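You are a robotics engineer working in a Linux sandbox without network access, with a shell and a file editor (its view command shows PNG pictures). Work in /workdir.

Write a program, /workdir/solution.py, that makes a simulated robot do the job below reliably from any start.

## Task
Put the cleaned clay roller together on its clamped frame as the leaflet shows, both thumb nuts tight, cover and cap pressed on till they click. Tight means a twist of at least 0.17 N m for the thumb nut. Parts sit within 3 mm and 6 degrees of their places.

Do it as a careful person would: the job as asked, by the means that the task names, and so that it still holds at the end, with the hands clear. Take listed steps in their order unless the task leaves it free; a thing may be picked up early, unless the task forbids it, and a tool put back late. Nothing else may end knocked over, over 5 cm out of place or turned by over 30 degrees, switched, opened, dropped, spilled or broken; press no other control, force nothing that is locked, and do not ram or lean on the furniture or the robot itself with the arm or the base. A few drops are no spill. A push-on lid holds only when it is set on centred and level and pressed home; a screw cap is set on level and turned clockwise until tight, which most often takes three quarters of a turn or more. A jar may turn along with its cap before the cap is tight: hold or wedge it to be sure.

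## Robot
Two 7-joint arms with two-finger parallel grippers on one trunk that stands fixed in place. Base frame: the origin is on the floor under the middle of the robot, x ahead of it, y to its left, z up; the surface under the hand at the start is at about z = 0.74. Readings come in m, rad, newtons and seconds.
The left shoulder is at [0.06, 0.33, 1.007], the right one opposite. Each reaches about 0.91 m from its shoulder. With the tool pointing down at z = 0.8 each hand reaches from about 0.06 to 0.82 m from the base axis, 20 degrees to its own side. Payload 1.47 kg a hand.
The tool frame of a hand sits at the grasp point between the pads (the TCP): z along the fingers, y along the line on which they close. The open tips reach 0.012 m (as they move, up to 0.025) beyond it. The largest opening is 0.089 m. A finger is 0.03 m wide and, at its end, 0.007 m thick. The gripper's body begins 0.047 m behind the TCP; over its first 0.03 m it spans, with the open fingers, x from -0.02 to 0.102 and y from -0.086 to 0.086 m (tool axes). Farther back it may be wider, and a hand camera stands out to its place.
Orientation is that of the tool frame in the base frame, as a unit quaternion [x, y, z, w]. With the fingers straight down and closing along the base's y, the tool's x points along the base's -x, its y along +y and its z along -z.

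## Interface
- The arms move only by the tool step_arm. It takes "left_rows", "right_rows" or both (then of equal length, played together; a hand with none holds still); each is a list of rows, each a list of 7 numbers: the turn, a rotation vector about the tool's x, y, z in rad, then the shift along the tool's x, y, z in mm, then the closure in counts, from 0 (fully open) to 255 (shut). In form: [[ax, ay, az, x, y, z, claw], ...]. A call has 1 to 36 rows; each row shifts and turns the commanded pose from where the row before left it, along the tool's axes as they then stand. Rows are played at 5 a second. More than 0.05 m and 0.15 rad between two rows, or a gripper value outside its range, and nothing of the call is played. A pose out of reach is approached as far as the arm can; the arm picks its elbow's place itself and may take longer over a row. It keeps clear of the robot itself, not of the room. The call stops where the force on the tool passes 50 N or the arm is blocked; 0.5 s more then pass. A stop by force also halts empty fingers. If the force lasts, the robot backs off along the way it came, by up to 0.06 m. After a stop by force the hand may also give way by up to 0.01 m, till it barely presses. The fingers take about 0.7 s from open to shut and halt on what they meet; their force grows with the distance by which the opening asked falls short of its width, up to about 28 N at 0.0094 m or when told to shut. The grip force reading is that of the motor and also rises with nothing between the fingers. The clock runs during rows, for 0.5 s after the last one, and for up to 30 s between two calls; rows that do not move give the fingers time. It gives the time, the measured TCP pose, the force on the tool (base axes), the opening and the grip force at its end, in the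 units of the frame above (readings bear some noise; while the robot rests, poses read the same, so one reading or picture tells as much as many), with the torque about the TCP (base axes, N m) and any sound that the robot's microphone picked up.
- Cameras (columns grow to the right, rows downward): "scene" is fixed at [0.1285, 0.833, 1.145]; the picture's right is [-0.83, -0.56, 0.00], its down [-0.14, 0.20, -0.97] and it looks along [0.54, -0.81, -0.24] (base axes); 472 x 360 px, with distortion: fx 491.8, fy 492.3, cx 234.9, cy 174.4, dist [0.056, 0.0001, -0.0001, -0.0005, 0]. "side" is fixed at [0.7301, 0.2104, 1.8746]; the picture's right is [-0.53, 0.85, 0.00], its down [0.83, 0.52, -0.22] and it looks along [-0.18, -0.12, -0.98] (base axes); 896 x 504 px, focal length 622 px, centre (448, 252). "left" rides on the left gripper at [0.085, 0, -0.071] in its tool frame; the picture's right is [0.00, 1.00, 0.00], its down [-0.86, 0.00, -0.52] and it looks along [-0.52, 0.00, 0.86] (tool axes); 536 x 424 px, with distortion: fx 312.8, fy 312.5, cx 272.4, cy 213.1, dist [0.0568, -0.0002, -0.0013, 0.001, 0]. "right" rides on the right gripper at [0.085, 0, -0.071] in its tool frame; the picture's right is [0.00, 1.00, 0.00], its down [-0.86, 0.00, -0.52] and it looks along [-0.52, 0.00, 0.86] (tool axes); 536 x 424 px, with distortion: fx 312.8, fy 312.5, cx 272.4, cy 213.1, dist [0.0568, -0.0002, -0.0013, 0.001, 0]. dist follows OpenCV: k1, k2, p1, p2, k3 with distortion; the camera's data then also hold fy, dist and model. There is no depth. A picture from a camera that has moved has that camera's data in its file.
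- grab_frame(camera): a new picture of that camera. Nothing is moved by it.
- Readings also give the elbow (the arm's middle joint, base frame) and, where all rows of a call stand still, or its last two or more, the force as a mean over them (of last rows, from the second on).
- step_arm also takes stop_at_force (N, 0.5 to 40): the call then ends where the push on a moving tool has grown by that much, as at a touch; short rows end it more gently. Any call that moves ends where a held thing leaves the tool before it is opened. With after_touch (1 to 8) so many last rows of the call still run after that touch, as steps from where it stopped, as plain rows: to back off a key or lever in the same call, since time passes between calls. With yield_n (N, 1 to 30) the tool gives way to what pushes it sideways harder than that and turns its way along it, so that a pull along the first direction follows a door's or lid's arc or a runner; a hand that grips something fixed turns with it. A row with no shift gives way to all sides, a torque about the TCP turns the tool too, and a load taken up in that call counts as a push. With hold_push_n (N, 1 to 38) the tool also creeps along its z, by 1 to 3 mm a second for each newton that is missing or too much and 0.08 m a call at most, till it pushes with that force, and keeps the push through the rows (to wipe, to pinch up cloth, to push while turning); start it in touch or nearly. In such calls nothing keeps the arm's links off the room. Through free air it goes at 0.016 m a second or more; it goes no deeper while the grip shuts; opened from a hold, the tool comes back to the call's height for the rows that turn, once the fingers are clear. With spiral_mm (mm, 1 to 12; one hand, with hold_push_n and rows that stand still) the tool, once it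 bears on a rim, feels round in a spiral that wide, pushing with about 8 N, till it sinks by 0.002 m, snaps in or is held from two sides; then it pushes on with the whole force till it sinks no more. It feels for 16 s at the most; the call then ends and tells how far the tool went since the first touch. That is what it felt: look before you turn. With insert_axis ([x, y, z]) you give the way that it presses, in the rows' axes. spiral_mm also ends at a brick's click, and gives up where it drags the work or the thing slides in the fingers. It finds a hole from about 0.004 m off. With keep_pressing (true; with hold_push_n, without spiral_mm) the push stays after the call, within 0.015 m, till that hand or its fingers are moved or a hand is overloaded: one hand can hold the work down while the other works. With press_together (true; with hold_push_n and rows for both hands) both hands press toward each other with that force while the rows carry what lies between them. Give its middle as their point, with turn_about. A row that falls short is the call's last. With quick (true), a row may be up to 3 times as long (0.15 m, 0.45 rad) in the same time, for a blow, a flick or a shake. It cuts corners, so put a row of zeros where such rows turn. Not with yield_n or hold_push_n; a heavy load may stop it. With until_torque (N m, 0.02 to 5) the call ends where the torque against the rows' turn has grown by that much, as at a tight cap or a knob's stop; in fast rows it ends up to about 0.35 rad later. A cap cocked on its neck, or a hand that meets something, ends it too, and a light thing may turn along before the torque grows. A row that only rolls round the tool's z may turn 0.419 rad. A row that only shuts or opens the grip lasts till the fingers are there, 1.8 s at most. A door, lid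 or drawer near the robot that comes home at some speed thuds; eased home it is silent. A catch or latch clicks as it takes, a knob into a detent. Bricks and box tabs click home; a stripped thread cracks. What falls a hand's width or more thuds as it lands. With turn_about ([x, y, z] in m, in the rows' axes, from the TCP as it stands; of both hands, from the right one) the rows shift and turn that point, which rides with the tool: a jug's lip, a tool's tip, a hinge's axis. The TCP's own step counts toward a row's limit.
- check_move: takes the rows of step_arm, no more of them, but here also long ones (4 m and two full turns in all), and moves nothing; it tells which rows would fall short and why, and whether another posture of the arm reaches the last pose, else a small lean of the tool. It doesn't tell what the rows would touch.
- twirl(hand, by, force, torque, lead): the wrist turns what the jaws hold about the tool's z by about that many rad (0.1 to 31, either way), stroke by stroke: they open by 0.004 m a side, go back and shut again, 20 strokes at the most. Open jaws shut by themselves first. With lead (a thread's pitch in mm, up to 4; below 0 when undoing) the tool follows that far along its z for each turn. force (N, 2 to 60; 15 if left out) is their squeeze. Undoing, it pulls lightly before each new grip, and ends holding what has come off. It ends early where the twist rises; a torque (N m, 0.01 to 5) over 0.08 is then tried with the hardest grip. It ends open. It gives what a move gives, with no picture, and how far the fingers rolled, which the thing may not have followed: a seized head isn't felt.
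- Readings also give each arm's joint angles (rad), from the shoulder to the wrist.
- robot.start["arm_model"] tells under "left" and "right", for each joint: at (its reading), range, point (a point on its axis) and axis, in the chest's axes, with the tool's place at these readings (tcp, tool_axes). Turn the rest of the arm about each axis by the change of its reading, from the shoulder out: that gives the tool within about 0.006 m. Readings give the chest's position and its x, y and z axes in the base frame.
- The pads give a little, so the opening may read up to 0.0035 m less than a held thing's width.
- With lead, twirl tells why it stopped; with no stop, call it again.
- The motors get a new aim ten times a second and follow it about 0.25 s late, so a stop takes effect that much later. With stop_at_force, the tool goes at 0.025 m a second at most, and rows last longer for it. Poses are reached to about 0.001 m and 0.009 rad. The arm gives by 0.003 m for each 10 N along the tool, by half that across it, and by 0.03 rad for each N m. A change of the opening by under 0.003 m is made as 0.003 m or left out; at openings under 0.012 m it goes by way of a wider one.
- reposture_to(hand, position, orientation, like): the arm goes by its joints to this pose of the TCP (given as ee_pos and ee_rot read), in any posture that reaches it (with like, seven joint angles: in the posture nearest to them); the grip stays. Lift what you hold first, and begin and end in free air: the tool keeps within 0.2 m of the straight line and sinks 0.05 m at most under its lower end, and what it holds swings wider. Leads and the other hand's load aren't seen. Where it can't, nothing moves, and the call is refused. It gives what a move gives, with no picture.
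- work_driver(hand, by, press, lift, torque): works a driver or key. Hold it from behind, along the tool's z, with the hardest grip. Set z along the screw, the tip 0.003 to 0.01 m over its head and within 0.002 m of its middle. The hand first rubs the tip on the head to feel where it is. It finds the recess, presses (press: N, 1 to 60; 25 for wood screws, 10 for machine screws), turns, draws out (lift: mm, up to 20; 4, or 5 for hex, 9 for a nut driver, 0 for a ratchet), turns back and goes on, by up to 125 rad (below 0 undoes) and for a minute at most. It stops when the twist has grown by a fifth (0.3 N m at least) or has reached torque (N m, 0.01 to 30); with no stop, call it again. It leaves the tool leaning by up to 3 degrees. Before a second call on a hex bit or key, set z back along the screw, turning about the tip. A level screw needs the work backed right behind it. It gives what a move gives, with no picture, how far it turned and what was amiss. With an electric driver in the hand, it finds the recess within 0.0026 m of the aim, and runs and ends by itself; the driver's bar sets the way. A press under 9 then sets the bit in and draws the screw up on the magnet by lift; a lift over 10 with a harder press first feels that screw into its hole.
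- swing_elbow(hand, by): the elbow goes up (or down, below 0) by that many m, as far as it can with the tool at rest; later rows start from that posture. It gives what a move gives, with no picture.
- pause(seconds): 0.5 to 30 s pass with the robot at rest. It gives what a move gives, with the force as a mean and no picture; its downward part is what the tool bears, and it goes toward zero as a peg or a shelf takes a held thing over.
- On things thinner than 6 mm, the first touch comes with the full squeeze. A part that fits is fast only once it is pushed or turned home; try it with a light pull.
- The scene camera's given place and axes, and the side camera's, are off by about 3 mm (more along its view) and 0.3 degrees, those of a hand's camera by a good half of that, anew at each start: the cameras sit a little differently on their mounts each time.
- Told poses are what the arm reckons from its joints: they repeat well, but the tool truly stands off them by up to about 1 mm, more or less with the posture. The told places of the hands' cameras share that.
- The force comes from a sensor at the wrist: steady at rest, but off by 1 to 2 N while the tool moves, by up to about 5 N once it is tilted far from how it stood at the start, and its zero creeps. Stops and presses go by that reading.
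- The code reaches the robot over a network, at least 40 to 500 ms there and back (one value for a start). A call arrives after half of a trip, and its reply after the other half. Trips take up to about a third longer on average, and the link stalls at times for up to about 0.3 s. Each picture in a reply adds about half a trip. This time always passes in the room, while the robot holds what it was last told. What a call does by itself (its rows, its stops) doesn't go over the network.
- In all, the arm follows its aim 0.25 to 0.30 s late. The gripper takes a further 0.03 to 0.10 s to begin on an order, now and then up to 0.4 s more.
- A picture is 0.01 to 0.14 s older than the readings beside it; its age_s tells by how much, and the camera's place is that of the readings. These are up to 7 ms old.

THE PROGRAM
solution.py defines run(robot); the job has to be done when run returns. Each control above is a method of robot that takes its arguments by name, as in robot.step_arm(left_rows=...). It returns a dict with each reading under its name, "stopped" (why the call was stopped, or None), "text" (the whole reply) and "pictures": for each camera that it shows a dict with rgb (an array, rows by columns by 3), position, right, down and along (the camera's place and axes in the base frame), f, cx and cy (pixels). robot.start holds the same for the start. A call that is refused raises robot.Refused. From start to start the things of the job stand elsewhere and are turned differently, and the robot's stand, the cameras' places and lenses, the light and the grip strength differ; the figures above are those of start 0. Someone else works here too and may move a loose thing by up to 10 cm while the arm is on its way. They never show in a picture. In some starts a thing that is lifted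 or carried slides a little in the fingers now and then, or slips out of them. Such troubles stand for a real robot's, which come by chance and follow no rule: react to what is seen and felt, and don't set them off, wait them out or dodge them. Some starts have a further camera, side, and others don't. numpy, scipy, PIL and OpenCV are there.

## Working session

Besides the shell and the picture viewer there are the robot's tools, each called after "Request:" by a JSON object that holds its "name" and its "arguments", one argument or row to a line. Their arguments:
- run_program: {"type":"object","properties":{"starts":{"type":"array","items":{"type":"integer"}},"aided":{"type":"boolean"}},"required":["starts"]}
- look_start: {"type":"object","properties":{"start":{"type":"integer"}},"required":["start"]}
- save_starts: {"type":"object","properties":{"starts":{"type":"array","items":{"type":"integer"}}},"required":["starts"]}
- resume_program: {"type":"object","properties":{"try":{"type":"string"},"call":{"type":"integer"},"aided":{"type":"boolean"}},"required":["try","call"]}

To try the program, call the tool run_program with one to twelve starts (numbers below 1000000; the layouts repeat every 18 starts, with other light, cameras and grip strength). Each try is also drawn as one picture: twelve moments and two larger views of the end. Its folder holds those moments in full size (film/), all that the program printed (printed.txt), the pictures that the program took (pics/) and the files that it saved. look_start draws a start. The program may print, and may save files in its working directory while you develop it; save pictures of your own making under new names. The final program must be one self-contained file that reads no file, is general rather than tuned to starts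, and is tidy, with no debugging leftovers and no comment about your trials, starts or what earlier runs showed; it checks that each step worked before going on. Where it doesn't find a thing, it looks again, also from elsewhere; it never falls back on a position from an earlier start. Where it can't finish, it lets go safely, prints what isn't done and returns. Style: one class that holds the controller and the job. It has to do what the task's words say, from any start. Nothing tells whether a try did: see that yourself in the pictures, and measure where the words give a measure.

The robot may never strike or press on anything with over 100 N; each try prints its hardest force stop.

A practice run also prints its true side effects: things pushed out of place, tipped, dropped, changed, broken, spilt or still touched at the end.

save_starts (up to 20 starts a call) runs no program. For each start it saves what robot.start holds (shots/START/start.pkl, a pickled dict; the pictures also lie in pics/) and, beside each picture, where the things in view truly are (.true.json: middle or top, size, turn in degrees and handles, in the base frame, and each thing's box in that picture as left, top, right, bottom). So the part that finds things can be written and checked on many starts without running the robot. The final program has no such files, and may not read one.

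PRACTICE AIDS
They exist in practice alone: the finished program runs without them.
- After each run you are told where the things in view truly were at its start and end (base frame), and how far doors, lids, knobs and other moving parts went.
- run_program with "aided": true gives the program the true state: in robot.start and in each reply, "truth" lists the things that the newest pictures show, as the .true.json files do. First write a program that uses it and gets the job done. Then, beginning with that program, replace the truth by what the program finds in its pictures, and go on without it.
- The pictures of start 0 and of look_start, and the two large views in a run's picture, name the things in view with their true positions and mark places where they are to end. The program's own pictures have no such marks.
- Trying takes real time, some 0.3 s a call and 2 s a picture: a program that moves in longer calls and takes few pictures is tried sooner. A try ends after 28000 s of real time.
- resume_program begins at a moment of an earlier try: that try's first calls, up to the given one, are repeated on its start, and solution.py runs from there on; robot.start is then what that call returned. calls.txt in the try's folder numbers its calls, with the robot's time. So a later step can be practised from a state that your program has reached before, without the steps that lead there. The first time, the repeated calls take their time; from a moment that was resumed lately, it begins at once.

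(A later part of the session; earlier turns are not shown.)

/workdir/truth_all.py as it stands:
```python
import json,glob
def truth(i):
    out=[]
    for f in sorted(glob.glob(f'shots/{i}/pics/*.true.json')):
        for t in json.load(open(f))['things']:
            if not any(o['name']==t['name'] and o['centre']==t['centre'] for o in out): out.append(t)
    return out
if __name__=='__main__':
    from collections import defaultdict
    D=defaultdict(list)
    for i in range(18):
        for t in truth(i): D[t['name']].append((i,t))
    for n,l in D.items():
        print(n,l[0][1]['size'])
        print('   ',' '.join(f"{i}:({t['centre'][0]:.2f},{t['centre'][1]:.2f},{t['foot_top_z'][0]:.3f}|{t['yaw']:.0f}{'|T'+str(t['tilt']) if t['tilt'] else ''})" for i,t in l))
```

```bash
cd /workdir && cat t_scr.py plantest.py t_stock.py sm.sh lg.sh; ls runs | tail -20
```

```text
from dev import *
import time,sys
_cache={}
def raw(run):
    if run not in _cache:
        _cache.clear(); _cache[run]=(pickle.load(open(f'/workdir/runs/{run}/shots.pkl','rb')),pickle.load(open(f'/workdir/runs/{run}/states.pkl','rb')))
    return _cache[run]
MODELS={m.name:m for m in (FRAME,BOARD,SHEET,*[s.model for s in LEAFLET])}
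def shots_of(run,idx,st):
    P=raw(run)[0]; out=[]
    for i in idx:
        p=P[i]; h=p['hand']
        bias=np.median([told_cam(q)[:3,3]-(told_tool(q['st'],h)@CAMERA_MOUNT)[:3,3] for q in P[:40] if q['hand']==h],0)
        tool=shift(*-bias)@told_cam(p)@inverse(CAMERA_MOUNT); s=make_shot(p,tool,p['st'][h+'_opening']*1000); s.pose=tool@st['mounts'][h]; s.hand=h; s.raw=p['rgb']; s.truth=p.get('truth')
        s.grey=commonest_shade(shades_of(sample(s.rgb,pixel_grid(s,6))),st['greys'][h]); out.append(s)
    return out
def case(run,adv):
    P,ST=raw(run); st=ST[adv]; end=ST[adv+1]['shot'] if adv+1<len(ST) else len(P)
    name,pose,state=st['things'][st['part']]
    others=[(MODELS[n],p) for k,(n,p,s) in enumerate(st['things']) if k!=st['part'] and s not in('lost','held')]
    return Record(model=MODELS[name],pose=pose,state=state,others=others,idx=list(range(st['shot'],end)),st=st,after=ST[min(adv+1,len(ST)-1)]['things'][st['part']][1],seat=st['things'][0][1]@LEAFLET[st['step']].seat)
from t_stock import *
for L in map(int,sys.argv[1:]):
    job=cached(L); out=[]; t0=time.time()
    for st in LEAFLET:
        for t in job.things:
            if t.model is st.model and t.state=='loose' and job.gets_walled_in(t,st):
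                p=job.plan(t,st,False); t.pose=p.rest; out.append(f'EARLY {t.model.name} {p.cost:.1f}')
    out.append(f'[{time.time()-t0:.0f}s]')
    for st in LEAFLET:
        seat=job.frame.pose@st.seat; c=[t for t in job.things if t.model is st.model and t.state=='loose']
        if not c:
            t=[t for t in job.things if t.model is st.model and t.state=='lost'][0]; out.append('-'); t.pose=seat; t.state='fitted'; continue
        part=min(c,key=lambda t:distance(t.pose,seat)); txt=st.model.name.split()[-1][:4]+':'
        if L==7 and st is LEAFLET[1]: part.pose=shift(*part.pose[:2,3],0)@resting(BUSH,INVERTED)
        for k in range(4):
            t1=time.time()
            try: p=job.plan(part,st)
            except Setback: txt+='NONE'; break
            tl=[round(180-lean(q@p.grasp)) for q in (part.pose,p.target)]
            txt+=f'{p.hand[0]}{p.cost:.1f}'+(f't{tl[0]}/{tl[1]}' if max(tl)>3 else '')+(f'[{time.time()-t1:.0f}s]' if time.time()-t1>4 else '')
            part.pose=p.target if p.final else p.rest
            if p.final: break
            txt+=f'>({p.target[0,3]:.0f},{p.target[1,3]:.0f})'
        out.append(txt); part.pose=seat; part.state='fitted'
    print(L,*out,round(time.time()-t0),flush=True)
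from surveys import *
import sys,time
def stock(L,cache=True):
    S,T=survey(L)
    job=RollerAssembly(Record(start=pickle.load(open(f'/workdir/shots/{L}/start.pkl','rb'))))
    for h in HANDS: job.tune_camera(h,[s for s in S if s.hand==h])
    job.take_stock(S)
    pickle.dump(dict(things=[(t.model.name,t.pose,t.state) for t in job.things],clutter=job.clutter,bare=job.bare,greys=job.greys,mounts=job.mounts),open(f'/workdir/runs/{SURV[L]}/stock.pkl','wb'))
    return job,S,T
def cached(L,shots=False):
    job=RollerAssembly(Record(start=pickle.load(open(f'/workdir/shots/{L}/start.pkl','rb'))))
    d=pickle.load(open(f'/workdir/runs/{SURV[L]}/stock.pkl','rb')); job.things.append(Record(model=SHEET))
    for t,(n,p,st) in zip(job.things,d.pop('things')): t.pose,t.state=p,st
    vars(job).update(d); job.frames=dict.fromkeys(HANDS,job.frame.pose)
    if not shots: return job
    S,T=survey(L); return job,[job.develop(s.hand,s) for s in S],T
if __name__=='__main__':
  for L in map(int,sys.argv[1:]):
    t0=time.time(); job,S,T=stock(L); dt=time.time()-t0
    items=[(NAMES[t['name']],true_pose(t)) for t in T if t['name'] in NAMES]; out=[]
    for t in job.things:
        m=t.model
        if t.state=='lost': out.append(m.name+':LOST'); continue
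        if m is SHEET: out.append(f'leaf {(t.pose[:2,3]-job.frame.pose[:2,3]).round()} {heading(t.pose):.0f}')
        if m in (SHEET,FRAME): continue
        d,P=min([(np.linalg.norm(apply(t.pose,m.centre)-apply(P,m.centre)),P) for mm,P in items if mm is m],key=lambda x:x[0])
        a=abs(wrapped(heading(P)-heading(t.pose),m.symmetry)) if m.symmetry else 0
        sc=examine(m,t.pose,S,job.others(t),0)[0]
        out.append(f'{m.name.split()[0 if "roller" in m.name else -1][:5]}{sc*100:.0f}'+(f'(d{d:.0f})' if d>3 else '')+(f'(a{a:.0f})' if a>4 else '')+(f'(t{lean(t.pose):.0f})' if lean(t.pose)>3 else ''))
    print(L,*out,len(job.clutter)//3,round(dt),flush=True)
#!/bin/bash
# one line per run: setbacks and insertion trouble
for r in runs/$1_*; do python3 - $r <<'P'
import sys,re
L=open(sys.argv[1]+'/log.txt').read().split('\n'); out=[]; cur=''
for l in L:
    if l.startswith('====='): cur=l.split()[1]
    elif '!!' in l and ' install ' not in l or '!! install' in l and not (out and out[-1].endswith(l.split('install ')[1][-18:])): out.append(cur+':'+l.split(None,2)[2][-18:])
    elif 'spiral_mm' in l: out.append(cur+':spiral')
    elif 'hold_push_n=6' in l and '_rows=36' in l: out.append(cur+':wiggle')
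    elif 'thud' in l: out.append(cur+':THUD')
    elif 'seated False' in l: out.append(cur+':unseated')
    elif 'Traceback' in l: out.append('CRASH')
    if 'passed' in l or 'blocked' in l: out.append(cur+':FORCE')
print(sys.argv[1][5:],f'last={cur}',*out)
P
done
#!/bin/bash
# compact log view: lg.sh run [from-pattern] [lines]
sed -n "/${2:-.}/,\$p" runs/$1/log.txt | grep -v -E " snap |^#[0-9]+  (left|right)_rows=[0-9]+ t=[^|]*$" | sed -E 's/insert_axis=\[[^]]*\] //; s/stopped in row [0-9]+ \((left|right) hand\): //; s/the force on the tool changed by as much as was asked/TOUCH/; s/; the commanded pose[^|]*//; s/(left|right)_rows=/r/; s/stop_at_force/saf/; s/ T \[[^]]*\]//; s/  +/ /g' | cut -c1-260 | head -${3:-60}
015_start7
016_start0
016_start1
016_start10
016_start17
016_start2
016_start3
016_start4
016_start5
017_start1
017_start3
017_start5
018_start0
018_start10
018_start114
018_start116
018_start117
018_start119
018_start120
018_start2
```

```bash
cd /workdir && cat t_slips.py; python3 t_slips.py 2>&1 | tail -40; ./sm.sh 018
```

```text
from dev import *
import sys
for run in sys.argv[1:]:
    P=pickle.load(open(f'runs/{run}/shots.pkl','rb')); out=[]; prev=None; n=0
    for p in P:
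        h=p['hand']; T=told_tool(p['st'],h); w=p['st'][h+'_opening']*1000; cur=None
        if p['st'][h+'_finger_force']>8 and w>3:
            c=[(np.linalg.norm(apply(inverse(T),np.array(t['centre'])*1000)-(0,0,20)),t) for t in p['truth'] or [] if t['name'] in NAMES and NAMES[t['name']].name==p['tag']]
            if c:
                t=min(c,key=lambda x:x[0])[1]; cur=(p['tag'],apply(inverse(T),np.array(t['centre'])*1000),t['tilt'],wrapped(t['yaw']-heading(T)),lean(T),h)
                if prev and prev[0]==cur[0]:
                    n+=1; d=cur[1]-prev[1]
                    if np.linalg.norm(d)>1.8: out.append(f"{cur[0]}{d.round(1)} tilt{prev[2]}>{cur[2]}")
        prev=cur
    print(run,n,*out,flush=True)
018_start0 last=13 0:spiral 10: where it was seen 10: where it was seen
018_start10 last=13 3:spiral 6:spiral 7:spiral 8:spiral 12:it has slipped out 12:it has slipped out 12:k does not show it 12: where it was seen 12: where it was seen 12:rwise than planned 12:rwise than planned 12: where it was seen 12: where it was seen 12:spiral 12: where it was seen 12: where it was seen
018_start114 last=9 0:spiral 1:spiral 3: where it was seen 3: where it was seen 3:it has slipped out 3:it has slipped out 8:it has slipped out 8:it has slipped out 8:it has slipped out 8:it has slipped out 8:spiral 9: where it was seen 9: where it was seen 9:THUD 9:it has slipped out 9:it has slipped out 9:THUD 9:it has slipped out 9:it has slipped out 9:rwise than planned 9:rwise than planned 9:rwise than planned 9:rwise than planned 9:rwise than planned 9:rwise than planned 9:rwise than planned 9:rwise than planned 9:rwise than planned 9:rwise than planned 9:rwise than planned 9:rwise than planned 9:rwise than planned 9:rwise than planned 9:rwise than planned 9:rwise than planned 9:rwise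 than planned 9:rwise than planned 9:rwise than planned 9:rwise than planned 9:rwise than planned 9:rwise than planned 9:rwise than planned 9:rwise than planned 9:rwise than planned 9:rwise than planned 9:rwise than planned 9:rwise than planned 9:rwise than planned 9:rwise than planned 9:rwise than planned 9:rwise than planned 9:rwise than planned 9:rwise than planned 9:rwise than planned 9:rwise than planned 9:rwise than planned 9:rwise than planned 9: where it was seen 9: where it was seen 9:rwise than planned 9:rwise than planned 9:rwise than planned 9:rwise than planned
018_start116 last=1 1: fingers missed it 1: fingers missed it 1:it has slipped out 1:it has slipped out 1:it has slipped out 1:it has slipped out 1:k does not show it 1:k does not show it 1:k does not show it 1:k does not show it 1:k does not show it 1:none 1:it is out of reach 1:it is out of reach 1:k does not show it 1:k does not show it 1:k does not show it 1:k does not show it 1:k does not show it 1:k does not show it 1:k does not show it 1:k does not show it
018_start117 last=13
018_start119 last=13 1:spiral 9:spiral 10:spiral
018_start120 last=13 10:rwise than planned 10:rwise than planned
018_start2 last=13 0:spiral 1:spiral 5:spiral 6: where it was seen 6: where it was seen 12:omething beside it
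```

```bash
cd /workdir && grep -E "=====|plan|!!|scrutiny|found|thud" runs/018_start114/log.txt | cut -c1-220 | head -150
```

```text
===== 0 bush seen t 73.5 adv 0 00:57
  plan left 2.9 final w 19 tilt [0, 0] yaw [0, 60] 8s
===== 1 bush seen t 157.3 adv 1 00:59
  plan left 4.3 final w 19 tilt [15, 15] yaw [-15, -180] 5s
===== 2 long roller seen t 215.9 adv 2 01:00
  plan left 0.3 final w 22 tilt [0, 0] yaw [-140, -60] 0s
===== 3 short roller seen t 256.4 adv 3 01:01
  plan right 3.4 final w 22 tilt [15, 15] yaw [69, 165] 1s
  !! recheck it is not where it was seen
  !! pick it is not where it was seen
===== 3 short roller doubtful t 276.5 adv 4 01:01
  scrutiny short roller certain [545.5  260.42 818.1 ] ERR [ 0.5  -0.58  0.1 ] yaw 0.7 lean 0.3 true tilt 0 foot 6 41s
===== 3 short roller certain t 310.3 adv 5 01:02
  plan right 3.4 final w 22 tilt [15, 15] yaw [70, 165] 1s
  !! inspect_load it has slipped out
  !! carry it has slipped out
  !! install it has slipped out
===== 3 short roller lost t 353.0 adv 6 01:02
  found short roller [544.58 259.86 746.04] ERR [-0.48 -1.37  0.04] yaw 28.7 lean 0.2 true tilt 0 foot 6 12s
  scrutiny short roller certain [545.24 260.37 817.9 ] ERR [ 0.24 -0.63 -0.1 ] yaw 21.2 lean 0.2 true tilt 0 foot 6 26s
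===== 3 short roller certain t 389.1 adv 7 01:03
  plan left 4.1 final w 22 tilt [0, 0] yaw [-103, 0] 1s
===== 4 spacer tube seen t 445.8 adv 8 01:04
  plan left 0.3 final w 15.6 tilt [0, 0] yaw [39, 60] 0s
===== 5 spacer tube seen t 496.7 adv 9 01:05
  plan left 0.3 final w 15.6 tilt [0, 0] yaw [39, -15] 0s
===== 6 side plate seen t 538.8 adv 10 01:05
  plan right 1.1 final w 54 tilt [0, 0] yaw [36, 90] 0s
===== 7 thumb nut seen t 592.0 adv 11 01:06
  plan right 0.5 final w 24.5 tilt [0, 0] yaw [135, 90] 0s
===== 8 thumb nut seen t 773.1 adv 12 01:09
  plan right 0.5 final w 24.5 tilt [0, 0] yaw [-135, 90] 0s
  !! inspect_load it has slipped out
  !! carry it has slipped out
  !! install it has slipped out
===== 8 thumb nut lost t 798.4 adv 13 01:09
  found thumb nut [ 394.6  -393.75  740.  ] ERR [ 2.6  -1.73 -5.  ] yaw 0.0 lean 0.2 true tilt 90 foot -4 8s
  scrutiny thumb nut certain [ 391.95 -393.07  752.06] ERR [-0.05 -1.07 -0.94] yaw 0.0 lean 89.8 true tilt 90 foot -4 35s
===== 8 thumb nut certain t 836.3 adv 14 01:10
  plan right 4.0 stop [362.5    3.97 742.36] lean 18 w 24.5 tilt [15, 57] yaw [-28, -90] 1s
  !! inspect_load it has slipped out
  !! carry it has slipped out
===== 8 thumb nut lost t 876.0 adv 15 01:11
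  found thumb nut [ 311.61 -230.52  739.99] ERR [ 0.63 -0.5  -0.01] yaw 0.0 lean 0.2 true tilt 0 foot 0 7s
  scrutiny thumb nut certain [ 310.89 -230.96  747.95] ERR [-0.11 -0.96 -0.05] yaw 0.0 lean 0.3 true tilt 0 foot 0 45s
===== 8 thumb nut certain t 922.4 adv 16 01:12
  plan left 0.5 final w 24.5 tilt [0, 0] yaw [-45, 90] 0s
===== 9 gear seen t 1125.5 adv 17 01:15
  plan left 0.6 final w 18 tilt [0, 0] yaw [-96, 0] 0s
  !! recheck it is not where it was seen
  !! pick it is not where it was seen
===== 9 gear doubtful t 1130.1 adv 18 01:15
  scrutiny gear certain [ 304.28 -140.81  747.9 ] ERR [-0.72 -0.81 -0.1 ] yaw 0.3 lean 0.2 true tilt 0 foot 0 38s
===== 9 gear certain t 1150.0 adv 19 01:16
  plan left 0.6 final w 18 tilt [0, 0] yaw [-121, 0] 0s
#455  left_rows=32 t=1201.0 [ 391.7 -125.7  913.7] F [-0.7, 0.4, -0.6] T [-0.05, -0.12, 0.02] w 0.0 q [37, 21, 20, 99, -8, 60, -1] | heard: thud stopped in row 15 (left hand): the held thing left the tool; the commanded 
  !! inspect_load it has slipped out
  !! carry it has slipped out
  !! install it has slipped out
===== 9 gear lost t 1206.2 adv 20 01:17
  found gear [ 368.04 -191.07  740.  ] ERR [ 0.07 -1.08 -0.1 ] yaw -2.7 lean 0.2 true tilt 180 foot 0 11s
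  scrutiny gear certain [ 368.67 -190.55  747.83] ERR [ 0.67 -0.55 -0.17] yaw 0.5 lean 179.8 true tilt 180 foot 0 39s
===== 9 gear certain t 1247.7 adv 21 01:17
  plan left 3.3 stop [621.97  99.03 756.49] lean 126 w 28.4 tilt [15, 39] yaw [-147, -45] 31s
===== 9 gear doubtful t 1322.2 adv 22 01:19
  scrutiny gear certain [626.16  94.65 751.58] ERR [ 0.16 -1.35 -0.42] yaw 0.1 lean 121.1 true tilt 122 foot -5 39s
===== 9 gear certain t 1341.0 adv 23 01:20
  plan left 1.1 stop [ 347.5  -219.59  755.48] lean 119 w 28.4 tilt [1, 1] yaw [-45, -90] 13s
#526  left_rows=32 t=1399.4 [589.   88.2 920.8] F [-0.3, 0.1, -0.3] T [0.02, -0.05, 0.02] w 0.0 q [20, 25, 6, 92, -3, 65, -21] | heard: thud stopped in row 9 (left hand): the held thing left the tool; the commanded pose 
  !! inspect_load it has slipped out
  !! carry it has slipped out
===== 9 gear lost t 1404.6 adv 24 01:21
  found gear [627.69  79.56 740.  ] ERR [-0.28 -1.45 -0.1 ] yaw 29.8 lean 0.2 true tilt 180 foot 0 4s
  scrutiny gear certain [627.92  80.52 747.83] ERR [-0.08 -0.48 -0.17] yaw 0.3 lean 179.9 true tilt 180 foot 0 32s
===== 9 gear certain t 1429.8 adv 25 01:21
  plan left 3.3 stop [621.97  99.03 756.49] lean 126 w 28.4 tilt [15, 39] yaw [42, -45] 38s
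===== 9 gear doubtful t 1494.4 adv 26 01:23
  scrutiny gear certain [625.38  95.22 751.46] ERR [-0.62 -0.78 -0.54] yaw -0.9 lean 121.0 true tilt 122 foot -5 33s
===== 9 gear certain t 1513.7 adv 27 01:23
  plan left 1.1 stop [362.5    8.41 755.48] lean 119 w 28.4 tilt [1, 1] yaw [-46, -90] 10s
===== 9 gear seen t 1575.3 adv 28 01:24
  plan right 1.1 stop [ 347.5  -219.59  755.48] lean 119 w 28.4 tilt [1, 1] yaw [90, 90] 12s
  !! recheck it lies otherwise than planned
  !! pick it lies otherwise than planned
===== 9 gear seen t 1602.6 adv 29 01:24
  plan right 4.2 stop [ 342.61 -231.39  755.48] lean 119 w 28.4 tilt [13, 13] yaw [-81, 38] 23s
  !! recheck it lies otherwise than planned
  !! pick it lies otherwise than planned
===== 9 gear seen t 1634.4 adv 30 01:25
  plan right 1.1 stop [ 347.5  -219.59  755.48] lean 119 w 28.4 tilt [3, 1] yaw [92, 90] 18s
===== 9 gear seen t 1693.0 adv 31 01:26
  plan right 1.1 stop [ 347.5  -219.59  755.48] lean 119 w 28.4 tilt [1, 1] yaw [-90, -90] 14s
  !! recheck it lies otherwise than planned
  !! pick it lies otherwise than planned
===== 9 gear seen t 1716.7 adv 32 01:26
  plan right 4.2 stop [ 342.61 -231.39  755.48] lean 119 w 28.4 tilt [15, 13] yaw [-84, 38] 16s
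  !! recheck it lies otherwise than planned
  !! pick it lies otherwise than planned
===== 9 gear seen t 1734.1 adv 33 01:27
  plan right 1.3 stop [ 347.5  -219.59  755.48] lean 119 w 28.4 tilt [6, 1] yaw [-89, -90] 13s
  !! recheck it lies otherwise than planned
  !! pick it lies otherwise than planned
===== 9 gear seen t 1748.6 adv 34 01:27
  plan right 3.9 stop [ 347.5  -233.41  755.48] lean 119 w 28.4 tilt [13, 13] yaw [96, -97] 15s
  !! recheck it lies otherwise than planned
  !! pick it lies otherwise than planned
===== 9 gear seen t 1774.0 adv 35 01:28
  plan right 1.1 stop [ 347.5  -219.59  755.48] lean 119 w 28.4 tilt [3, 1] yaw [88, 90] 11s
===== 9 gear seen t 1810.5 adv 36 01:28
  plan right 1.1 stop [ 347.5  -219.59  755.48] lean 119 w 28.4 tilt [1, 1] yaw [-90, -90] 13s
  !! recheck it lies otherwise than planned
  !! pick it lies otherwise than planned
===== 9 gear seen t 1831.0 adv 37 01:29
  plan left 4.3 stop [357.61  -3.39 755.48] lean 119 w 28.4 tilt [12, 13] yaw [81, -128] 20s
  !! recheck it lies otherwise than planned
  !! pick it lies otherwise than planned
===== 9 gear seen t 1858.0 adv 38 01:29
  plan right 1.1 stop [ 347.5  -219.59  755.48] lean 119 w 28.4 tilt [3, 1] yaw [90, 90] 11s
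===== 9 gear seen t 1919.2 adv 39 01:30
  plan right 1.1 stop [ 347.5  -219.59  755.48] lean 119 w 28.4 tilt [1, 1] yaw [-90, -90] 10s
  !! recheck it lies otherwise than planned
  !! pick it lies otherwise than planned
===== 9 gear seen t 1939.3 adv 40 01:31
  plan right 4.2 stop [ 342.61 -231.39  755.48] lean 119 w 28.4 tilt [14, 13] yaw [-86, 38] 19s
  !! recheck it lies otherwise than planned
  !! pick it lies otherwise than planned
===== 9 gear seen t 1956.6 adv 41 01:31
  plan right 1.2 stop [ 347.5  -219.59  755.48] lean 119 w 28.4 tilt [4, 1] yaw [-91, -90] 10s
  !! recheck it lies otherwise than planned
  !! pick it lies otherwise than planned
===== 9 gear seen t 1970.2 adv 42 01:31
  plan right 3.8 stop [ 342.61 -231.39  755.48] lean 119 w 28.4 tilt [13, 13] yaw [-86, 38] 18s
  !! recheck it lies otherwise than planned
  !! pick it lies otherwise than planned
===== 9 gear seen t 1986.5 adv 43 01:32
  plan right 1.1 stop [ 347.5  -219.59  755.48] lean 119 w 28.4 tilt [3, 1] yaw [86, 90] 13s
===== 9 gear seen t 2039.5 adv 44 01:33
  plan right 1.1 stop [ 347.5  -219.59  755.48] lean 119 w 28.4 tilt [1, 1] yaw [-90, -90] 10s
  !! recheck it lies otherwise than planned
  !! pick it lies otherwise than planned
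===== 9 gear seen t 2059.0 adv 45 01:33
  plan left 3.6 stop [357.61  -3.39 755.48] lean 119 w 28.4 tilt [9, 13] yaw [81, -128] 17s
  !! recheck it lies otherwise than planned
  !! pick it lies otherwise than planned
===== 9 gear seen t 2084.8 adv 46 01:34
  plan right 1.1 stop [ 347.5  -219.59  755.48] lean 119 w 28.4 tilt [2, 1] yaw [-89, -90] 10s
  !! recheck it lies otherwise than planned
  !! pick it lies otherwise than planned
===== 9 gear seen t 2111.6 adv 47 01:34
  plan left 4.6 stop [357.61  -3.39 755.48] lean 119 w 28.4 tilt [15, 13] yaw [72, -128] 13s
```

```bash
cd /workdir && for r in runs/*_start*; do [ -f $r/log.txt ] || continue; p=$(grep -c "^  plan" $r/log.txt); d=$(grep -c "left the tool" $r/log.txt); i=$(grep -c INJECT $r/log.txt); s=$(grep -c "inspect_load it has slipped" $r/log.txt); echo -n "${r#runs/}:p$p/d$d/s$s/i$i  "; done; echo; grep -n "left the tool" runs/018*/log.txt | cut -c1-330
```

```text
008_start0:p0/d0/s0/i0  008_start7:p0/d0/s0/i0  009_start9:p0/d0/s0/i0  010_start19:p0/d0/s0/i0  010_start20:p0/d0/s0/i0  010_start21:p0/d0/s0/i0  010_start22:p0/d0/s0/i0  010_start23:p0/d0/s0/i0  010_start26:p0/d0/s0/i0  010_start28:p0/d0/s0/i0  010_start29:p0/d0/s0/i0  011_start30:p0/d0/s0/i0  011_start31:p0/d0/s0/i0  011_start32:p0/d0/s0/i0  011_start33:p0/d0/s0/i0  011_start34:p0/d0/s0/i0  011_start35:p0/d0/s0/i0  011_start42:p0/d0/s0/i0  012_start7:p10/d0/s0/i0  013_start10:p17/d2/s0/i0  013_start17:p13/d0/s0/i0  013_start4:p15/d1/s0/i0  013_start7:p28/d0/s0/i0  014_start0:p14/d0/s0/i0  014_start17:p17/d0/s0/i0  014_start7:p16/d0/s0/i0  015_start0:p6/d0/s0/i0  015_start7:p21/d0/s0/i0  016_start0:p2/d0/s0/i0  016_start1:p15/d1/s0/i0  016_start10:p18/d0/s0/i0  016_start17:p27/d0/s0/i0  016_start2:p2/d1/s0/i0  016_start3:p5/d0/s0/i0  016_start4:p14/d0/s0/i0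  016_start5:p18/d0/s0/i0  017_start1:p13/d1/s2/i2  017_start3:p25/d0/s3/i3  017_start5:p3/d0/s1/i1  018_start0:p16/d0/s0/i0  018_start10:p39/d1/s1/i0  018_start114:p47/d6/s5/i0  018_start116:p6/d2/s2/i0  018_start117:p14/d0/s0/i0  018_start119:p14/d0/s0/i0  018_start120:p15/d0/s0/i0  018_start2:p16/d0/s0/i0  
runs/018_start10/log.txt:711:#434  right_rows=14 t=1250.5 [ 584.4 -162.3  878.9] F [-0.4, -1.1, 0.3] T [0.12, -0.06, -0.01] w 0.0 q [-22, 28, 46, 105, -23, 57, -43] | stopped in row 6 (right hand): the held thing left the tool; the commanded pose is now the measured one
runs/018_start114/log.txt:246:#162  right_rows=10 t=344.6 [541.6 251.2 901.9] F [0.0, -0.3, -3.7] T [0.0, 0.05, 0.02] w 7.2 | stopped in row 7 (right hand): the held thing left the tool; the commanded pose is now the measured one
runs/018_start114/log.txt:253:#166  right_rows=28 t=348.0 [541.  248.2 938.7] F [-0.5, 0.0, 0.0] T [-0.01, -0.05, 0.0] w 0.0 q [39, 56, 24, 45, -15, 67, -16] | stopped in row 5 (right hand): the held thing left the tool; the commanded pose is now the measured one
runs/018_start114/log.txt:536:#338  right_rows=36 t=793.3 [ 382.5 -376.6  821.7] F [-0.6, -0.9, -0.3] T [0.13, -0.09, 0.05] w 0.0 q [0, -12, -9, 157, -4, 35, 118] | stopped in row 7 (right hand): the held thing left the tool; the commanded pose is now the measured one
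runs/018_start114/log.txt:587:#370  right_rows=31 t=870.8 [ 318.9 -172.9  813.2] F [-0.2, -1.4, -0.4] T [0.11, -0.02, 0.05] w 0.0 q [32, 7, 13, 138, -23, 67, 113] | stopped in row 18 (right hand): the held thing left the tool; the commanded pose is now the measured one
runs/018_start114/log.txt:750:#455  left_rows=32 t=1201.0 [ 391.7 -125.7  913.7] F [-0.7, 0.4, -0.6] T [-0.05, -0.12, 0.02] w 0.0 q [37, 21, 20, 99, -8, 60, -1] | heard: thud stopped in row 15 (left hand): the held thing left the tool; the commanded pose is now the measured one
runs/018_start114/log.txt:895:#526  left_rows=32 t=1399.4 [589.   88.2 920.8] F [-0.3, 0.1, -0.3] T [0.02, -0.05, 0.02] w 0.0 q [20, 25, 6, 92, -3, 65, -21] | heard: thud stopped in row 9 (left hand): the held thing left the tool; the commanded pose is now the measured one
runs/018_start116/log.txt:196:#130  left_rows=10 t=365.2 [715.6 253.8 816.4] F [0.3, 0.1, 0.0] T [-0.02, 0.02, -0.01] w 0.0 | stopped in row 8 (left hand): the held thing left the tool; the commanded pose is now the measured one
runs/018_start116/log.txt:334:#197  left_rows=10 t=573.5 [435.5 -11.5 804.4] F [0.6, 0.5, -0.1] T [-0.06, 0.1, 0.03] w 0.0 | stopped in row 6 (left hand): the held thing left the tool; the commanded pose is now the measured one
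```

```bash
cd /workdir && ./lg.sh 018_start116 "===== 1 bush" 150 | cut -c1-200
```

```text
===== 1 bush seen t 176.6 adv 1 00:59
 plan left 4.7 final w 19 tilt [15, 15] yaw [-105, -179] 7s
#73 reposture_to t=194.9 [ 429.8 -620.2 1060.1] F [-0.1, -0.3, -0.2] w 30.3 q [-19, -2, -19, 104, -1, 78, 0]
 examine 0.57 [685.32 266.28 748.49] yaw 0 lean 0
 examine 0.57 [685.32 266.27 748.49] yaw 0 lean 0
 recheck ERR [-0.68 -1.73 0.49] yaw 0.0 lean 0.1 true tilt 0 foot 0
#77 r8 saf=7 t=206.5 [683.5 259.8 802.6] F [0.5, 0.0, 0.5] w 28.8
 examine 0.47 [685.15 266.3 748.49] yaw 0 lean 0
 examine 0.52 [685.25 266.29 748.48] yaw 0 lean 0
 recheck ERR [-0.75 -1.71 0.48] yaw 0.0 lean 0.1 true tilt 0 foot 0
#83 r10 saf=7.0 t=217.2 [682.8 259.6 777.5] F [0.5, 0.4, 0.2] w 28.8
 lower left 0.2
 !! pick the fingers missed it
===== 1 bush doubtful t 221.8 adv 2 01:00
 weigh 0.39 [716.74 267.4 748.42] yaw 0 lean 0
 weigh 0.17 [716.9 267.16 748.46] yaw -0 lean 180
 weigh 0.16 [716.83 268.34 750.89] yaw 121 lean 101
 weigh 0.15 [717.32 268.34 749.62] yaw -142 lean 91
 weigh 0.14 [717.15 267.07 750.03] yaw 18 lean 94
 weigh 0.36 [717.33 267.83 746.57] yaw 19 lean 3
 weigh 0.17 [717.57 267.95 747.97] yaw 2 lean 176
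 weigh 0.12 [716.22 267.04 749.75] yaw 122 lean 111
 weigh 0.30 [717.53 267.4 746.79] yaw -140 lean 3
 weigh 0.34 [717.45 267.63 746.55] yaw 13 lean 2
 weigh 0.16 [714.03 267.1 748.06] yaw -10 lean 165
 scrutiny bush certain [716.74 267.4 748.42] ERR [-1.26 -0.6 0.42] yaw 0.0 lean 0.3 true tilt 0 foot 0 31s
===== 1 bush certain t 244.0 adv 3 01:00
 plan left 4.7 final w 19 tilt [15, 15] yaw [120, -179] 7s
 weigh 0.55 [716.04 268.6 748.31] yaw -0 lean 0
 recheck ERR [-1.96 0.6 0.31] yaw 0.0 lean 0.2 true tilt 0 foot 0
#101 r8 saf=7 t=274.5 [712.8 273.6 801.7] F [0.3, 0.2, 0.5] w 27.9
 weigh 0.48 [716.07 268.53 748.31] yaw -0 lean 0
 recheck ERR [-1.93 0.53 0.31] yaw 0.0 lean 0.2 true tilt 0 foot 0
#104 r10 saf=7.0 t=279.8 [712.7 274. 777.2] F [0.2, 0.1, 0.4] w 27.9
 lower left 0.0
 !! pick the fingers missed it
===== 1 bush doubtful t 282.9 adv 4 01:01
 weigh 0.46 [720.5 256.8 748.42] yaw 0 lean 0
 weigh 0.20 [720.47 258.18 748.51] yaw 0 lean 180
 weigh 0.18 [719.9 253.7 750.06] yaw 176 lean 65
 weigh 0.16 [719.87 256.77 750.38] yaw 13 lean 97
 weigh 0.16 [720.74 257.41 749.91] yaw 106 lean 93
 weigh 0.48 [720.69 256.85 747.27] yaw 12 lean 1
 weigh 0.21 [720.6 257.9 747.69] yaw -0 lean 178
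 weigh 0.46 [720.46 257.03 747.14] yaw 180 lean 2
 weigh 0.16 [720.69 257.04 749.49] yaw 10 lean 97
 weigh 0.48 [720.75 256.83 747.29] yaw 9 lean 1
 weigh 0.20 [720.85 257.7 747.34] yaw 2 lean 176
 scrutiny bush certain [720.5 256.8 748.42] ERR [-1.5 -1.2 0.42] yaw 0.0 lean 0.2 true tilt 0 foot 0 48s
===== 1 bush certain t 320.2 adv 5 01:02
 plan left 5.0 final w 19 tilt [15, 15] yaw [30, 1] 7s
 weigh 0.62 [721.63 257.16 748.4 ] yaw -0 lean 0
 recheck ERR [-0.37 -0.84 0.4 ] yaw 0.0 lean 0.2 true tilt 0 foot 0
#124 r8 saf=7 t=355.8 [716.4 254.1 802.2] F [0.8, 0.3, -0.2] w 27.9
 weigh 0.48 [721.64 257.09 748.41] yaw -0 lean 0
 recheck ERR [-0.36 -0.91 0.41] yaw 0.0 lean 0.2 true tilt 0 foot 0
#127 r10 saf=7.0 t=361.1 [716.1 253.6 777. ] F [0.3, 0.1, -0.1] w 27.9
 lower left -0.2
 fit bush 0.57 d[ 0.15 -0.03 -0.03] w[-0. 0.44 0. ]
 inhand ERR [-0.11 0.05 -0.13] yaw 0.0 lean 0.7 true tilt 0 foot 0
#130 r10 t=365.2 [715.6 253.8 816.4] F [0.3, 0.1, 0.0] w 0.0 | the held thing left the tool
 !! inspect_load it has slipped out
 !! carry it has slipped out
 !! install it has slipped out
===== 1 bush lost t 371.4 adv 6 01:02
 found bush [741.4 223.92 740. ] ERR [-1.61 0.93 0.5 ] yaw 0.0 lean 0.1 true tilt 180 foot 0 6s
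 weigh 0.39 [740.92 222.11 748.49] yaw 0 lean 180
 weigh 0.18 [741.45 222.11 749.44] yaw -61 lean 84
 weigh 0.17 [741.27 222.9 748.46] yaw -0 lean 0
 weigh 0.15 [739.59 221.58 750.2 ] yaw -162 lean 94
 weigh 0.13 [737.4 220.13 749.56] yaw 112 lean 70
 weigh 0.33 [741.35 222.35 747.36] yaw 12 lean 174
 weigh 0.19 [741.2 221.63 748.01] yaw -62 lean 83
 weigh 0.20 [740.67 223.4 746.75] yaw 11 lean 15
 weigh 0.17 [741.3 222.61 746.47] yaw -153 lean 113
 weigh 0.34 [741.43 222.36 747.33] yaw 11 lean 174
 weigh 0.14 [742.6 223.95 746.03] yaw -46 lean 81
 scrutiny bush certain [740.92 222.11 748.49] ERR [-2.08 -0.89 0.49] yaw 0.0 lean 179.7 true tilt 180 foot 0 35s
===== 1 bush certain t 410.8 adv 7 01:03
 plan left 6.7 stop [411.32 -10.5 753.75] lean 106 w 14.2 tilt [15, 59] yaw [-150, 0] 11s
 weigh 0.38 [740.95 222.14 748.51] yaw -0 lean 180
 examine 0.27 [738.11 220.53 748.5 ] yaw -0 lean 0
 examine 0.27 [738.13 220.53 748.5 ] yaw 0 lean 0
 examine 0.00 [674.26 161.49 748.5 ] yaw 0 lean 0
 examine 0.27 [738.09 220.53 748.5 ] yaw -0 lean 0
 examine 0.38 [740.98 222.13 748.51] yaw 0 lean 180
 examine 0.38 [740.97 222.14 748.51] yaw -0 lean 180
 examine 0.38 [740.98 222.13 748.51] yaw 0 lean 180
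 examine 0.38 [740.99 222.15 748.51] yaw 0 lean 180
 examine 0.34 [739.91 221.91 749.18] yaw -55 lean 80
 examine 0.19 [736.63 219.61 750.08] yaw 101 lean 67
 examine 0.29 [740.43 221.24 748.95] yaw -67 lean 74
 examine 0.19 [736.62 220.26 749.83] yaw 60 lean 68
 examine 0.33 [739.99 221.9 749.29] yaw -56 lean 81
 examine 0.19 [741.07 222.59 750.12] yaw 146 lean 94
 examine 0.13 [741.71 220.91 750.75] yaw 131 lean 100
 examine 0.15 [735.36 219.32 749.53] yaw 91 lean 89
 recheck ERR [-2.05 -0.86 0.51] yaw 0.0 lean 179.7 true tilt 180 foot 0
#152 r8 saf=7 t=445.7 [726.9 214.6 797.2] F [0.7, 0.6, -0.3] w 24.0
 weigh 0.43 [740.97 221.83 748.5 ] yaw -0 lean 180
 examine 0.14 [730.58 216.11 748.5 ] yaw 0 lean 0
 examine 0.21 [739.31 220.81 748.5 ] yaw -0 lean 0
 examine 0.20 [737.81 221.33 748.51] yaw -0 lean 0
 examine 0.13 [729.25 215.47 748.49] yaw -0 lean 0
 examine 0.39 [739.25 220.73 748.51] yaw -0 lean 180
 examine 0.39 [739.28 220.72 748.51] yaw -0 lean 180
 examine 0.43 [740.95 221.66 748.5 ] yaw 0 lean 180
 examine 0.39 [739.26 220.71 748.5 ] yaw 0 lean 180
 examine 0.27 [740.15 221.13 748.98] yaw -61 lean 73
 examine 0.27 [739.86 221.07 749.19] yaw -59 lean 75
 examine 0.17 [735.14 219.47 749. ] yaw 47 lean 76
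 examine 0.22 [740.31 220.98 749.48] yaw -60 lean 69
 examine 0.27 [739.71 220.97 749.21] yaw -59 lean 76
 examine 0.26 [739.58 220.94 749.23] yaw -59 lean 77
 examine 0.14 [734.47 216.24 749.49] yaw 158 lean 87
 examine 0.28 [739.73 220.78 749.23] yaw -62 lean 75
 recheck ERR [-2.03 -1.17 0.5 ] yaw 0.0 lean 179.7 true tilt 180 foot 0
#155 r10 saf=7.0 t=452.7 [727.9 214.3 772. ] F [0.8, 0.6, -0.4] w 24.0
 lower left -0.4
 fit bush 0.49 d[-0.6 0.45 -0.04] w[0.06 0.32 0.04]
 inhand ERR [-2.85 -1.2 -0.09] yaw 0.0 lean 179.6 true tilt 180 foot 0
 fit bush 0.48 d[-0.19 -0.07 1.52] w[-0.02 1.19 0.02]
 fit bush 0.24 d[ 0.01 0.06 -0.21] w[ 0.02 -0.06 -0.02]
 inhand ERR [-1.99 -2.42 4.91] yaw 0.0 lean 104.5 true tilt 106 foot 41
#167 r11 saf=4 t=480.9 [400.8 -10.3 774.9] F [0.7, 0.0, -0.2] w 14.7 | TOUCH
 lower left 7.6
===== 1 bush doubtful t 485.0 adv 8 01:04
#172 reposture_to t=495.1 [ 430.6 619.9 1059.6] F [0.9, 0.4, 0.0] w 27.6 q [-29, -2, -9, 104, 0, 78, 0]
 weigh 0.41 [414.9 -11.99 749.7 ] yaw 94 lean 71
 weigh 0.20 [416.79 -12.64 750.68] yaw -81 lean 101
 weigh 0.18 [417.15 -10.34 749.15] yaw 112 lean 71
 weigh 0.18 [414.95 -11.32 749.41] yaw 18 lean 89
 weigh 0.19 [416.04 -13.53 749.39] yaw -147 lean 88
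 weigh 0.46 [415.13 -11.43 750.44] yaw 87 lean 74
 weigh 0.18 [416.35 -10.68 749.87] yaw -94 lean 114
 weigh 0.22 [417.49 -13.21 750.46] yaw -163 lean 96
 weigh 0.46 [415.13 -11.43 750.44] yaw 82 lean 74
 weigh 0.46 [415.13 -11.42 750.43] yaw 85 lean 74
 weigh 0.18 [417.03 -11.25 750.8 ] yaw -148 lean 85
 scrutiny bush certain [415.13 -11.42 750.43] ERR [0.13 0.58 0.43] yaw 0.0 lean 73.8 true tilt 74 foot -6 44s
===== 1 bush certain t 520.0 adv 9 01:05
 plan left 6.9 final w 19 tilt [14, 60] yaw [-1, 1] 8s
 weigh 0.61 [415.46 -11.06 750.41] yaw 89 lean 74
 recheck ERR [0.46 0.94 0.41] yaw 0.0 lean 73.7 true tilt 74 foot -6
#189 r8 saf=7 t=560.9 [436. -11.5 797.8] F [0.6, 0.4, -0.2] w 27.6
 weigh 0.55 [415.49 -11.12 750.41] yaw 89 lean 74
 recheck ERR [0.49 0.88 0.41] yaw 0.0 lean 73.7 true tilt 74 foot -6
#194 r10 saf=7.0 t=569.7 [435.5 -11.4 772.1] F [0.9, -0.1, 0.0] w 27.6
 lower left -0.1
 fit bush 0.45 d[-0.1 0.05 -0.04] w[0.01 0.34 0.02]
```

```bash
cd /workdir && cp -r src src_bak018 && cat dev.py surveys.py && for r in 018_start0 018_start117 018_start119; do grep -E "=====|plan|^#[0-9]+  (left|right)_rows=1 " runs/$r/log.txt | sed -E 's/ F \[.*\] w/ w/; s/^#[0-9]+  (left|right)_rows=1 t=[0-9.]+ \[[^]]*\]//' | tr '\n' ' ' | sed 's/=====/\n/g' | cut -c1-200; done
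```

```text
import glob,pickle,os
_here=os.path.dirname(os.path.abspath(__file__))
exec(''.join(open(f).read() for f in sorted(glob.glob(_here+'/src/*.py'))))
from PIL import Image, ImageDraw
from geo import tile
def told_cam(p):
    T=shift(*np.array(p['position'])*1000); T[:3,:3]=Rotation.from_matrix(np.array([p['right'],p['down'],p['along']]).T).as_matrix(); return T
def told_tool(st,h):
    T=shift(*np.array(st[h+'_ee_pos'])*1000); T[:3,:3]=Rotation.from_quat(st[h+'_ee_rot']).as_matrix(); return T
def loadshots(run,mounts=None):
    out=[]; P=pickle.load(open(f'{_here}/runs/{run}/shots.pkl','rb')); bias={}
    if mounts is None and os.path.exists(f'{_here}/runs/{run}/mounts.pkl'): mounts=pickle.load(open(f'{_here}/runs/{run}/mounts.pkl','rb'))
    for h in ('left','right'):
        d=[told_cam(p)[:3,3]-(told_tool(p['st'],h)@CAMERA_MOUNT)[:3,3] for p in P if p['hand']==h]
        if d: bias[h]=np.median(d,0)
    for p in P:
        h=p['hand']; tool=shift(*-bias[h])@told_cam(p)@inverse(CAMERA_MOUNT)
        s=make_shot(p,tool,p['st'][h+'_opening']*1000); s.pose=tool@(mounts[h] if mounts else CAMERA_MOUNT); s.hand=h; s.tag=p['tag']; s.raw=p['rgb']; s.st=p['st']; s.truth=p.get('truth'); out.append(s)
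    return out
def overlay(shot,items,size=440,pad=1.15,gamma=0.75,label='',full=False,dots=True):
    pts=[]
    for model,pose in items:
        p,d,_,o=in_sight(facing_edges,model,pose,shot,[(m,q) for m,q in items if q is not pose]); pts.append((project(shot,apply(pose,p)),o))
    allp=np.concatenate([p for p,_ in pts]) if pts else np.zeros((0,2))
    if full or len(allp)==0: c=np.array([268,212]); half=268
    else: c=(allp.min(0)+allp.max(0))/2; half=max((allp.max(0)-allp.min(0)).max()/2*pad+4,20)
    k=size/(2*half); A=np.array([[k,0,size/2-k*c[0]],[0,k,size/2-k*c[1]]])
    raw=shot.raw if hasattr(shot,'raw') else shot.rgb
    im=cv2.warpAffine((255*(raw/255.)**gamma).astype(np.uint8),A,(size,size),flags=cv2.INTER_CUBIC)
    if dots:
      for p,o in pts:
        for q,oo in zip(p@A[:,:2].T+A[:,2],o): cv2.circle(im,(int(q[0]*16),int(q[1]*16)),12,(0,255,0) if oo else (0,160,255),-1,cv2.LINE_AA,4)
    cv2.putText(im,label,(3,12),0,0.42,(255,255,0),1,cv2.LINE_AA)
    return im
NAMES={'roller bush':BUSH,'long roller':LONG_ROLLER,'short roller':SHORT_ROLLER,'spacer tube':TUBE,'roller side plate':PLATE,'thumb nut':NUT,'roller gear':GEAR,'gear cover':COVER,'roller hand crank':CRANK,'shaft cap':CAP,'roller parts board':BOARD}
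def load(run):
    f=f'{_here}/runs/{run}/mounts.pkl'; S=loadshots(run)
    if not os.path.exists(f):
        pickle.dump({h:calibrate([s for s in S[:10] if s.hand==h]) for h in HANDS},open(f,'wb')); S=loadshots(run)
    for h in HANDS:
        mid=map_points(TABLE)[57:200:2,200:400:2].reshape(-1,3)
        sh=np.concatenate([shades_of(sample(s.rgb,project(s,mid[in_view(s,mid)]))) for s in S[:10] if s.hand==h]); g=commonest_shade(sh,np.median(sh,0))
        for s in S:
            if s.hand==h: s.grey=commonest_shade(shades_of(sample(s.rgb,pixel_grid(s,6))),g)
    return S
def tpose(t):
    m=NAMES[t['name']]
    return shift(*np.array(t['centre'])*1000)@turn(Z,t['yaw'])@turn(X,180 if t['tilt']>170 else 0)@shift(*-m.centre)
def truths(s,m): return [t for t in s.truth or [] if NAMES.get(t['name']) is m]
import dev; globals().update({k:v for k,v in vars(dev).items() if k[:2]!="__"})
from truth_all import truth
import json
SURV={0:'008_start0',1:'010_start19',2:'010_start20',3:'010_start21',4:'010_start22',5:'010_start23',6:'011_start42',7:'008_start7',8:'010_start26',9:'009_start9',10:'010_start28',11:'010_start29',12:'011_start30',13:'011_start31',14:'011_start32',15:'011_start33',16:'011_start34',17:'011_start35'}
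NAMES={'roller bush':BUSH,'long roller':LONG_ROLLER,'short roller':SHORT_ROLLER,'spacer tube':TUBE,'roller side plate':PLATE,'thumb nut':NUT,'roller gear':GEAR,'gear cover':COVER,'roller hand crank':CRANK,'shaft cap':CAP,'roller parts board':BOARD}
def true_pose(t):
    m=NAMES[t['name']]; T=shift(*np.array(t['centre'])*1000)@turn(Z,t['yaw'])
    if t['tilt']==180: return T@turn(X,180)@shift(*-m.centre)
    if m is BOARD or not t['tilt']: T[2,3]=t['foot_top_z'][0]*1000; return T@shift(-m.centre[0],0,0)
    return T@shift(*-m.centre)
def survey(L):
    run=SURV[L]; f=f'{_here}/runs/{run}/mounts.pkl' if False else f'/workdir/runs/{run}/mounts.pkl'
    if not os.path.exists(f):
        S=loadshots(run)[:8]; pickle.dump({h:calibrate([s for s in S if s.hand==h]) for h in HANDS},open(f,'wb'))
    S=loadshots(run)[:8]; seen=[]
    for t in [t for s in S for t in s.truth]+truth(L):
        if not any(o['name']==t['name'] and np.allclose(o['centre'],t['centre'],atol=.003) for o in seen): seen.append(t)
    return S,seen
if __name__=='__main__':
    import sys
    S,T=survey(int(sys.argv[1]))
    tile([s.raw for s in S],4)

 0 bush seen t 84.6 adv 0 00:58   plan left 5.8 final w 19 tilt [30, 30] yaw [-180, -135] 7s  w 27.6  w 19.6  w 29.6 
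 1 bush seen t 188.2 adv 1 01:00   plan left 4.9 final w 19 tilt [15, 15] yaw [90, 180] 3s  w 29.6  w 19.2  w 29.6 
 2 long roller seen t 250.4 adv 2 01:01   plan left 0.3 final w 22 tilt [0, 0] yaw [-117, -120] 0s  w 32.4  w 21.6  w 32.4 
 3 short roller seen t 291.6 adv 3 01:01   plan left 4.7 final w 22 tilt [15, 15] yaw [78, 0] 6s  w 32.4  w 22.0  w 32.4 
 4 spacer tube seen t 352.4 adv 4 01:02   plan left 0.4 final w 15.6 tilt [0, 0] yaw [-102, -120] 0s  w 25.2  w 16.0  w 26.8 
 5 spacer tube seen t 403.7 adv 5 01:03   plan left 0.3 final w 15.6 tilt [0, 0] yaw [-102, -15] 0s  w 26.8  w 16.0  w 26.8 
 6 side plate seen t 446.6 adv 6 01:04   plan right 6.2 stop [455.5 226.5 740. ] lean 0 w 54 tilt [30, 30] yaw [-25, 45] 4s  w 62.8  w 54.0  w 64.4 
 6 side plate seen t 507.1 adv 7 01:05   plan left 1.1 final w 54 tilt [0, 0] yaw [45, 90] 0s  w 62.8  w 54.0  w 64.4 
 7 thumb nut seen t 563.8 adv 8 01:06   plan left 0.5 final w 24.5 tilt [0, 0] yaw [105, 90] 0s  w 33.6  w 24.4  w 36.4 
 8 thumb nut seen t 752.5 adv 9 01:09   plan left 0.5 final w 24.5 tilt [0, 0] yaw [-75, 90] 0s  w 33.2  w 24.4  w 36.4 
 9 gear seen t 958.4 adv 10 01:12   plan left 0.6 final w 18 tilt [0, 0] yaw [-41, 0] 0s  w 27.6  w 17.2  w 36.4 
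 10 gear seen t 997.7 adv 11 01:13   plan right 0.9 final w 18 tilt [0, 0] yaw [121, 0] 1s  w 27.6 
 10 gear doubtful t 1016.6 adv 12 01:13 
 10 gear certain t 1057.7 adv 13 01:14   plan right 0.9 final w 18 tilt [0, 0] yaw [32, 0] 0s  w 27.6  w 18.0  w 34.8 
 11 cover seen t 1123.2 adv 14 01:15   plan right 0.3 final w 37 tilt [0, 0] yaw [10, 0] 0s  w 46.0  w 36.8  w 47.2 
 12 crank seen t 1181.4 adv 15 01:16   plan right 3.7 final w 19 tilt [0, 0] yaw [44, 90] 0s  w 28.0  w 19.2  w 29.6 
 13 cap seen t 1221.3 adv 16 01:17   plan right 1.2 final w 18 tilt [0, 0] yaw [45, 45] 3s  w 26.4  w 18.0  w 28.0 

 0 bush seen t 86.8 adv 0 00:58   plan left 4.8 final w 19 tilt [15, 15] yaw [75, -90] 4s  w 27.6  w 20.0  w 30.4 
 1 bush seen t 177.0 adv 1 00:59   plan left 4.4 final w 19 tilt [15, 15] yaw [60, -180] 8s  w 27.6  w 27.6  w 20.0  w 30.0 
 2 long roller seen t 243.2 adv 2 01:01   plan left 0.3 final w 22 tilt [0, 0] yaw [-6, -120] 0s  w 30.0  w 21.6  w 32.4 
 3 short roller seen t 300.9 adv 3 01:01   plan left 2.8 final w 22 tilt [0, 0] yaw [-6, -15] 1s  w 32.4  w 22.0  w 32.4 
 4 spacer tube seen t 352.4 adv 4 01:02   plan left 0.3 final w 15.6 tilt [0, 0] yaw [24, -120] 0s  w 25.2  w 15.6  w 25.2 
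 5 spacer tube seen t 406.9 adv 5 01:03   plan left 0.3 final w 15.6 tilt [0, 0] yaw [24, -15] 0s  w 25.2  w 15.6  w 25.2 
 6 side plate seen t 460.0 adv 6 01:04   plan right 1.1 final w 54 tilt [0, 0] yaw [-4, 90] 0s  w 62.8  w 54.0  w 64.3 
 7 thumb nut seen t 520.9 adv 7 01:05   plan right 1.2 final w 24.5 tilt [0, 0] yaw [180, 90] 0s  w 33.5  w 24.8  w 36.4 
 8 thumb nut seen t 716.1 adv 8 01:08   plan left 0.5 final w 24.5 tilt [0, 0] yaw [-90, 90] 0s  w 33.2  w 24.4  w 34.0 
 9 gear seen t 924.7 adv 9 01:12   plan left 0.6 final w 18 tilt [0, 0] yaw [30, 0] 0s  w 27.2  w 17.2  w 36.4 
 10 gear seen t 968.1 adv 10 01:12   plan left 0.9 final w 18 tilt [0, 0] yaw [-178, 0] 0s  w 27.6  w 18.0  w 34.8 
 11 cover seen t 1023.0 adv 11 01:13   plan left 0.6 final w 37 tilt [0, 0] yaw [-31, -180] 0s  w 46.7  w 36.9  w 47.2 
 12 crank seen t 1075.2 adv 12 01:14   plan left 2.5 final w 19 tilt [0, 0] yaw [-75, 90] 0s  w 28.1  w 19.2  w 19.2  w 29.6 
 13 cap seen t 1118.1 adv 13 01:15   plan left 1.2 final w 18 tilt [0, 0] yaw [60, 45] 3s  w 26.4  w 18.0  w 28.8 

 0 bush seen t 77.2 adv 0 00:58   plan left 3.4 final w 19 tilt [15, 15] yaw [-15, 45] 6s  w 27.5  w 20.1  w 30.9 
 1 bush seen t 154.5 adv 1 00:59   plan left 8.7 final w 19 tilt [0, 0] yaw [-150, 30] 8s  w 27.5  w 20.1  w 29.9 
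 2 long roller seen t 230.5 adv 2 01:00   plan left 0.3 final w 22 tilt [0, 0] yaw [45, -135] 0s  w 29.9  w 21.8  w 32.3 
 3 short roller seen t 272.1 adv 3 01:01   plan left 4.7 final w 22 tilt [15, 15] yaw [75, 0] 6s  w 32.3  w 21.8  w 32.3 
 4 spacer tube seen t 332.7 adv 4 01:02   plan left 0.6 final w 15.6 tilt [0, 0] yaw [-105, -120] 0s  w 25.2  w 16.0  w 26.9 
 5 spacer tube seen t 378.3 adv 5 01:03   plan left 0.3 final w 15.6 tilt [0, 0] yaw [60, -15] 0s  w 26.9  w 15.6  w 25.5 
 6 side plate seen t 432.1 adv 6 01:04   plan left 4.2 final w 54 tilt [30, 30] yaw [-58, 90] 1s  w 62.9  w 54.1  w 64.3 
 7 thumb nut seen t 480.0 adv 7 01:05   plan left 0.5 final w 24.5 tilt [0, 0] yaw [-120, 90] 0s  w 33.7  w 24.8  w 36.7 
 8 thumb nut seen t 680.1 adv 8 01:08   plan left 0.5 final w 24.5 tilt [0, 0] yaw [-45, 90] 0s  w 33.7  w 24.5  w 33.7 
 9 gear seen t 875.5 adv 9 01:11   plan left 1.9 final w 18 tilt [15, 15] yaw [7, 0] 0s  w 27.5  w 17.3  w 32.3 
 10 gear seen t 936.9 adv 10 01:13   plan left 0.9 final w 18 tilt [0, 0] yaw [-98, 0] 0s  w 27.5  w 18.0  w 34.7 
 11 cover seen t 995.8 adv 11 01:14   plan left 0.6 final w 37 tilt [0, 0] yaw [106, 0] 0s  w 45.9  w 37.1  w 47.3 
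 12 crank seen t 1038.8 adv 12 01:15   plan left 2.6 final w 19 tilt [0, 0] yaw [-50, -90] 0s  w 27.9  w 19.0  w 29.6 
 13 cap seen t 1081.1 adv 13 01:16   plan left 1.6 final w 18 tilt [0, 0] yaw [105, 0] 4s  w 26.5  w 18.0  w 27.9 
```

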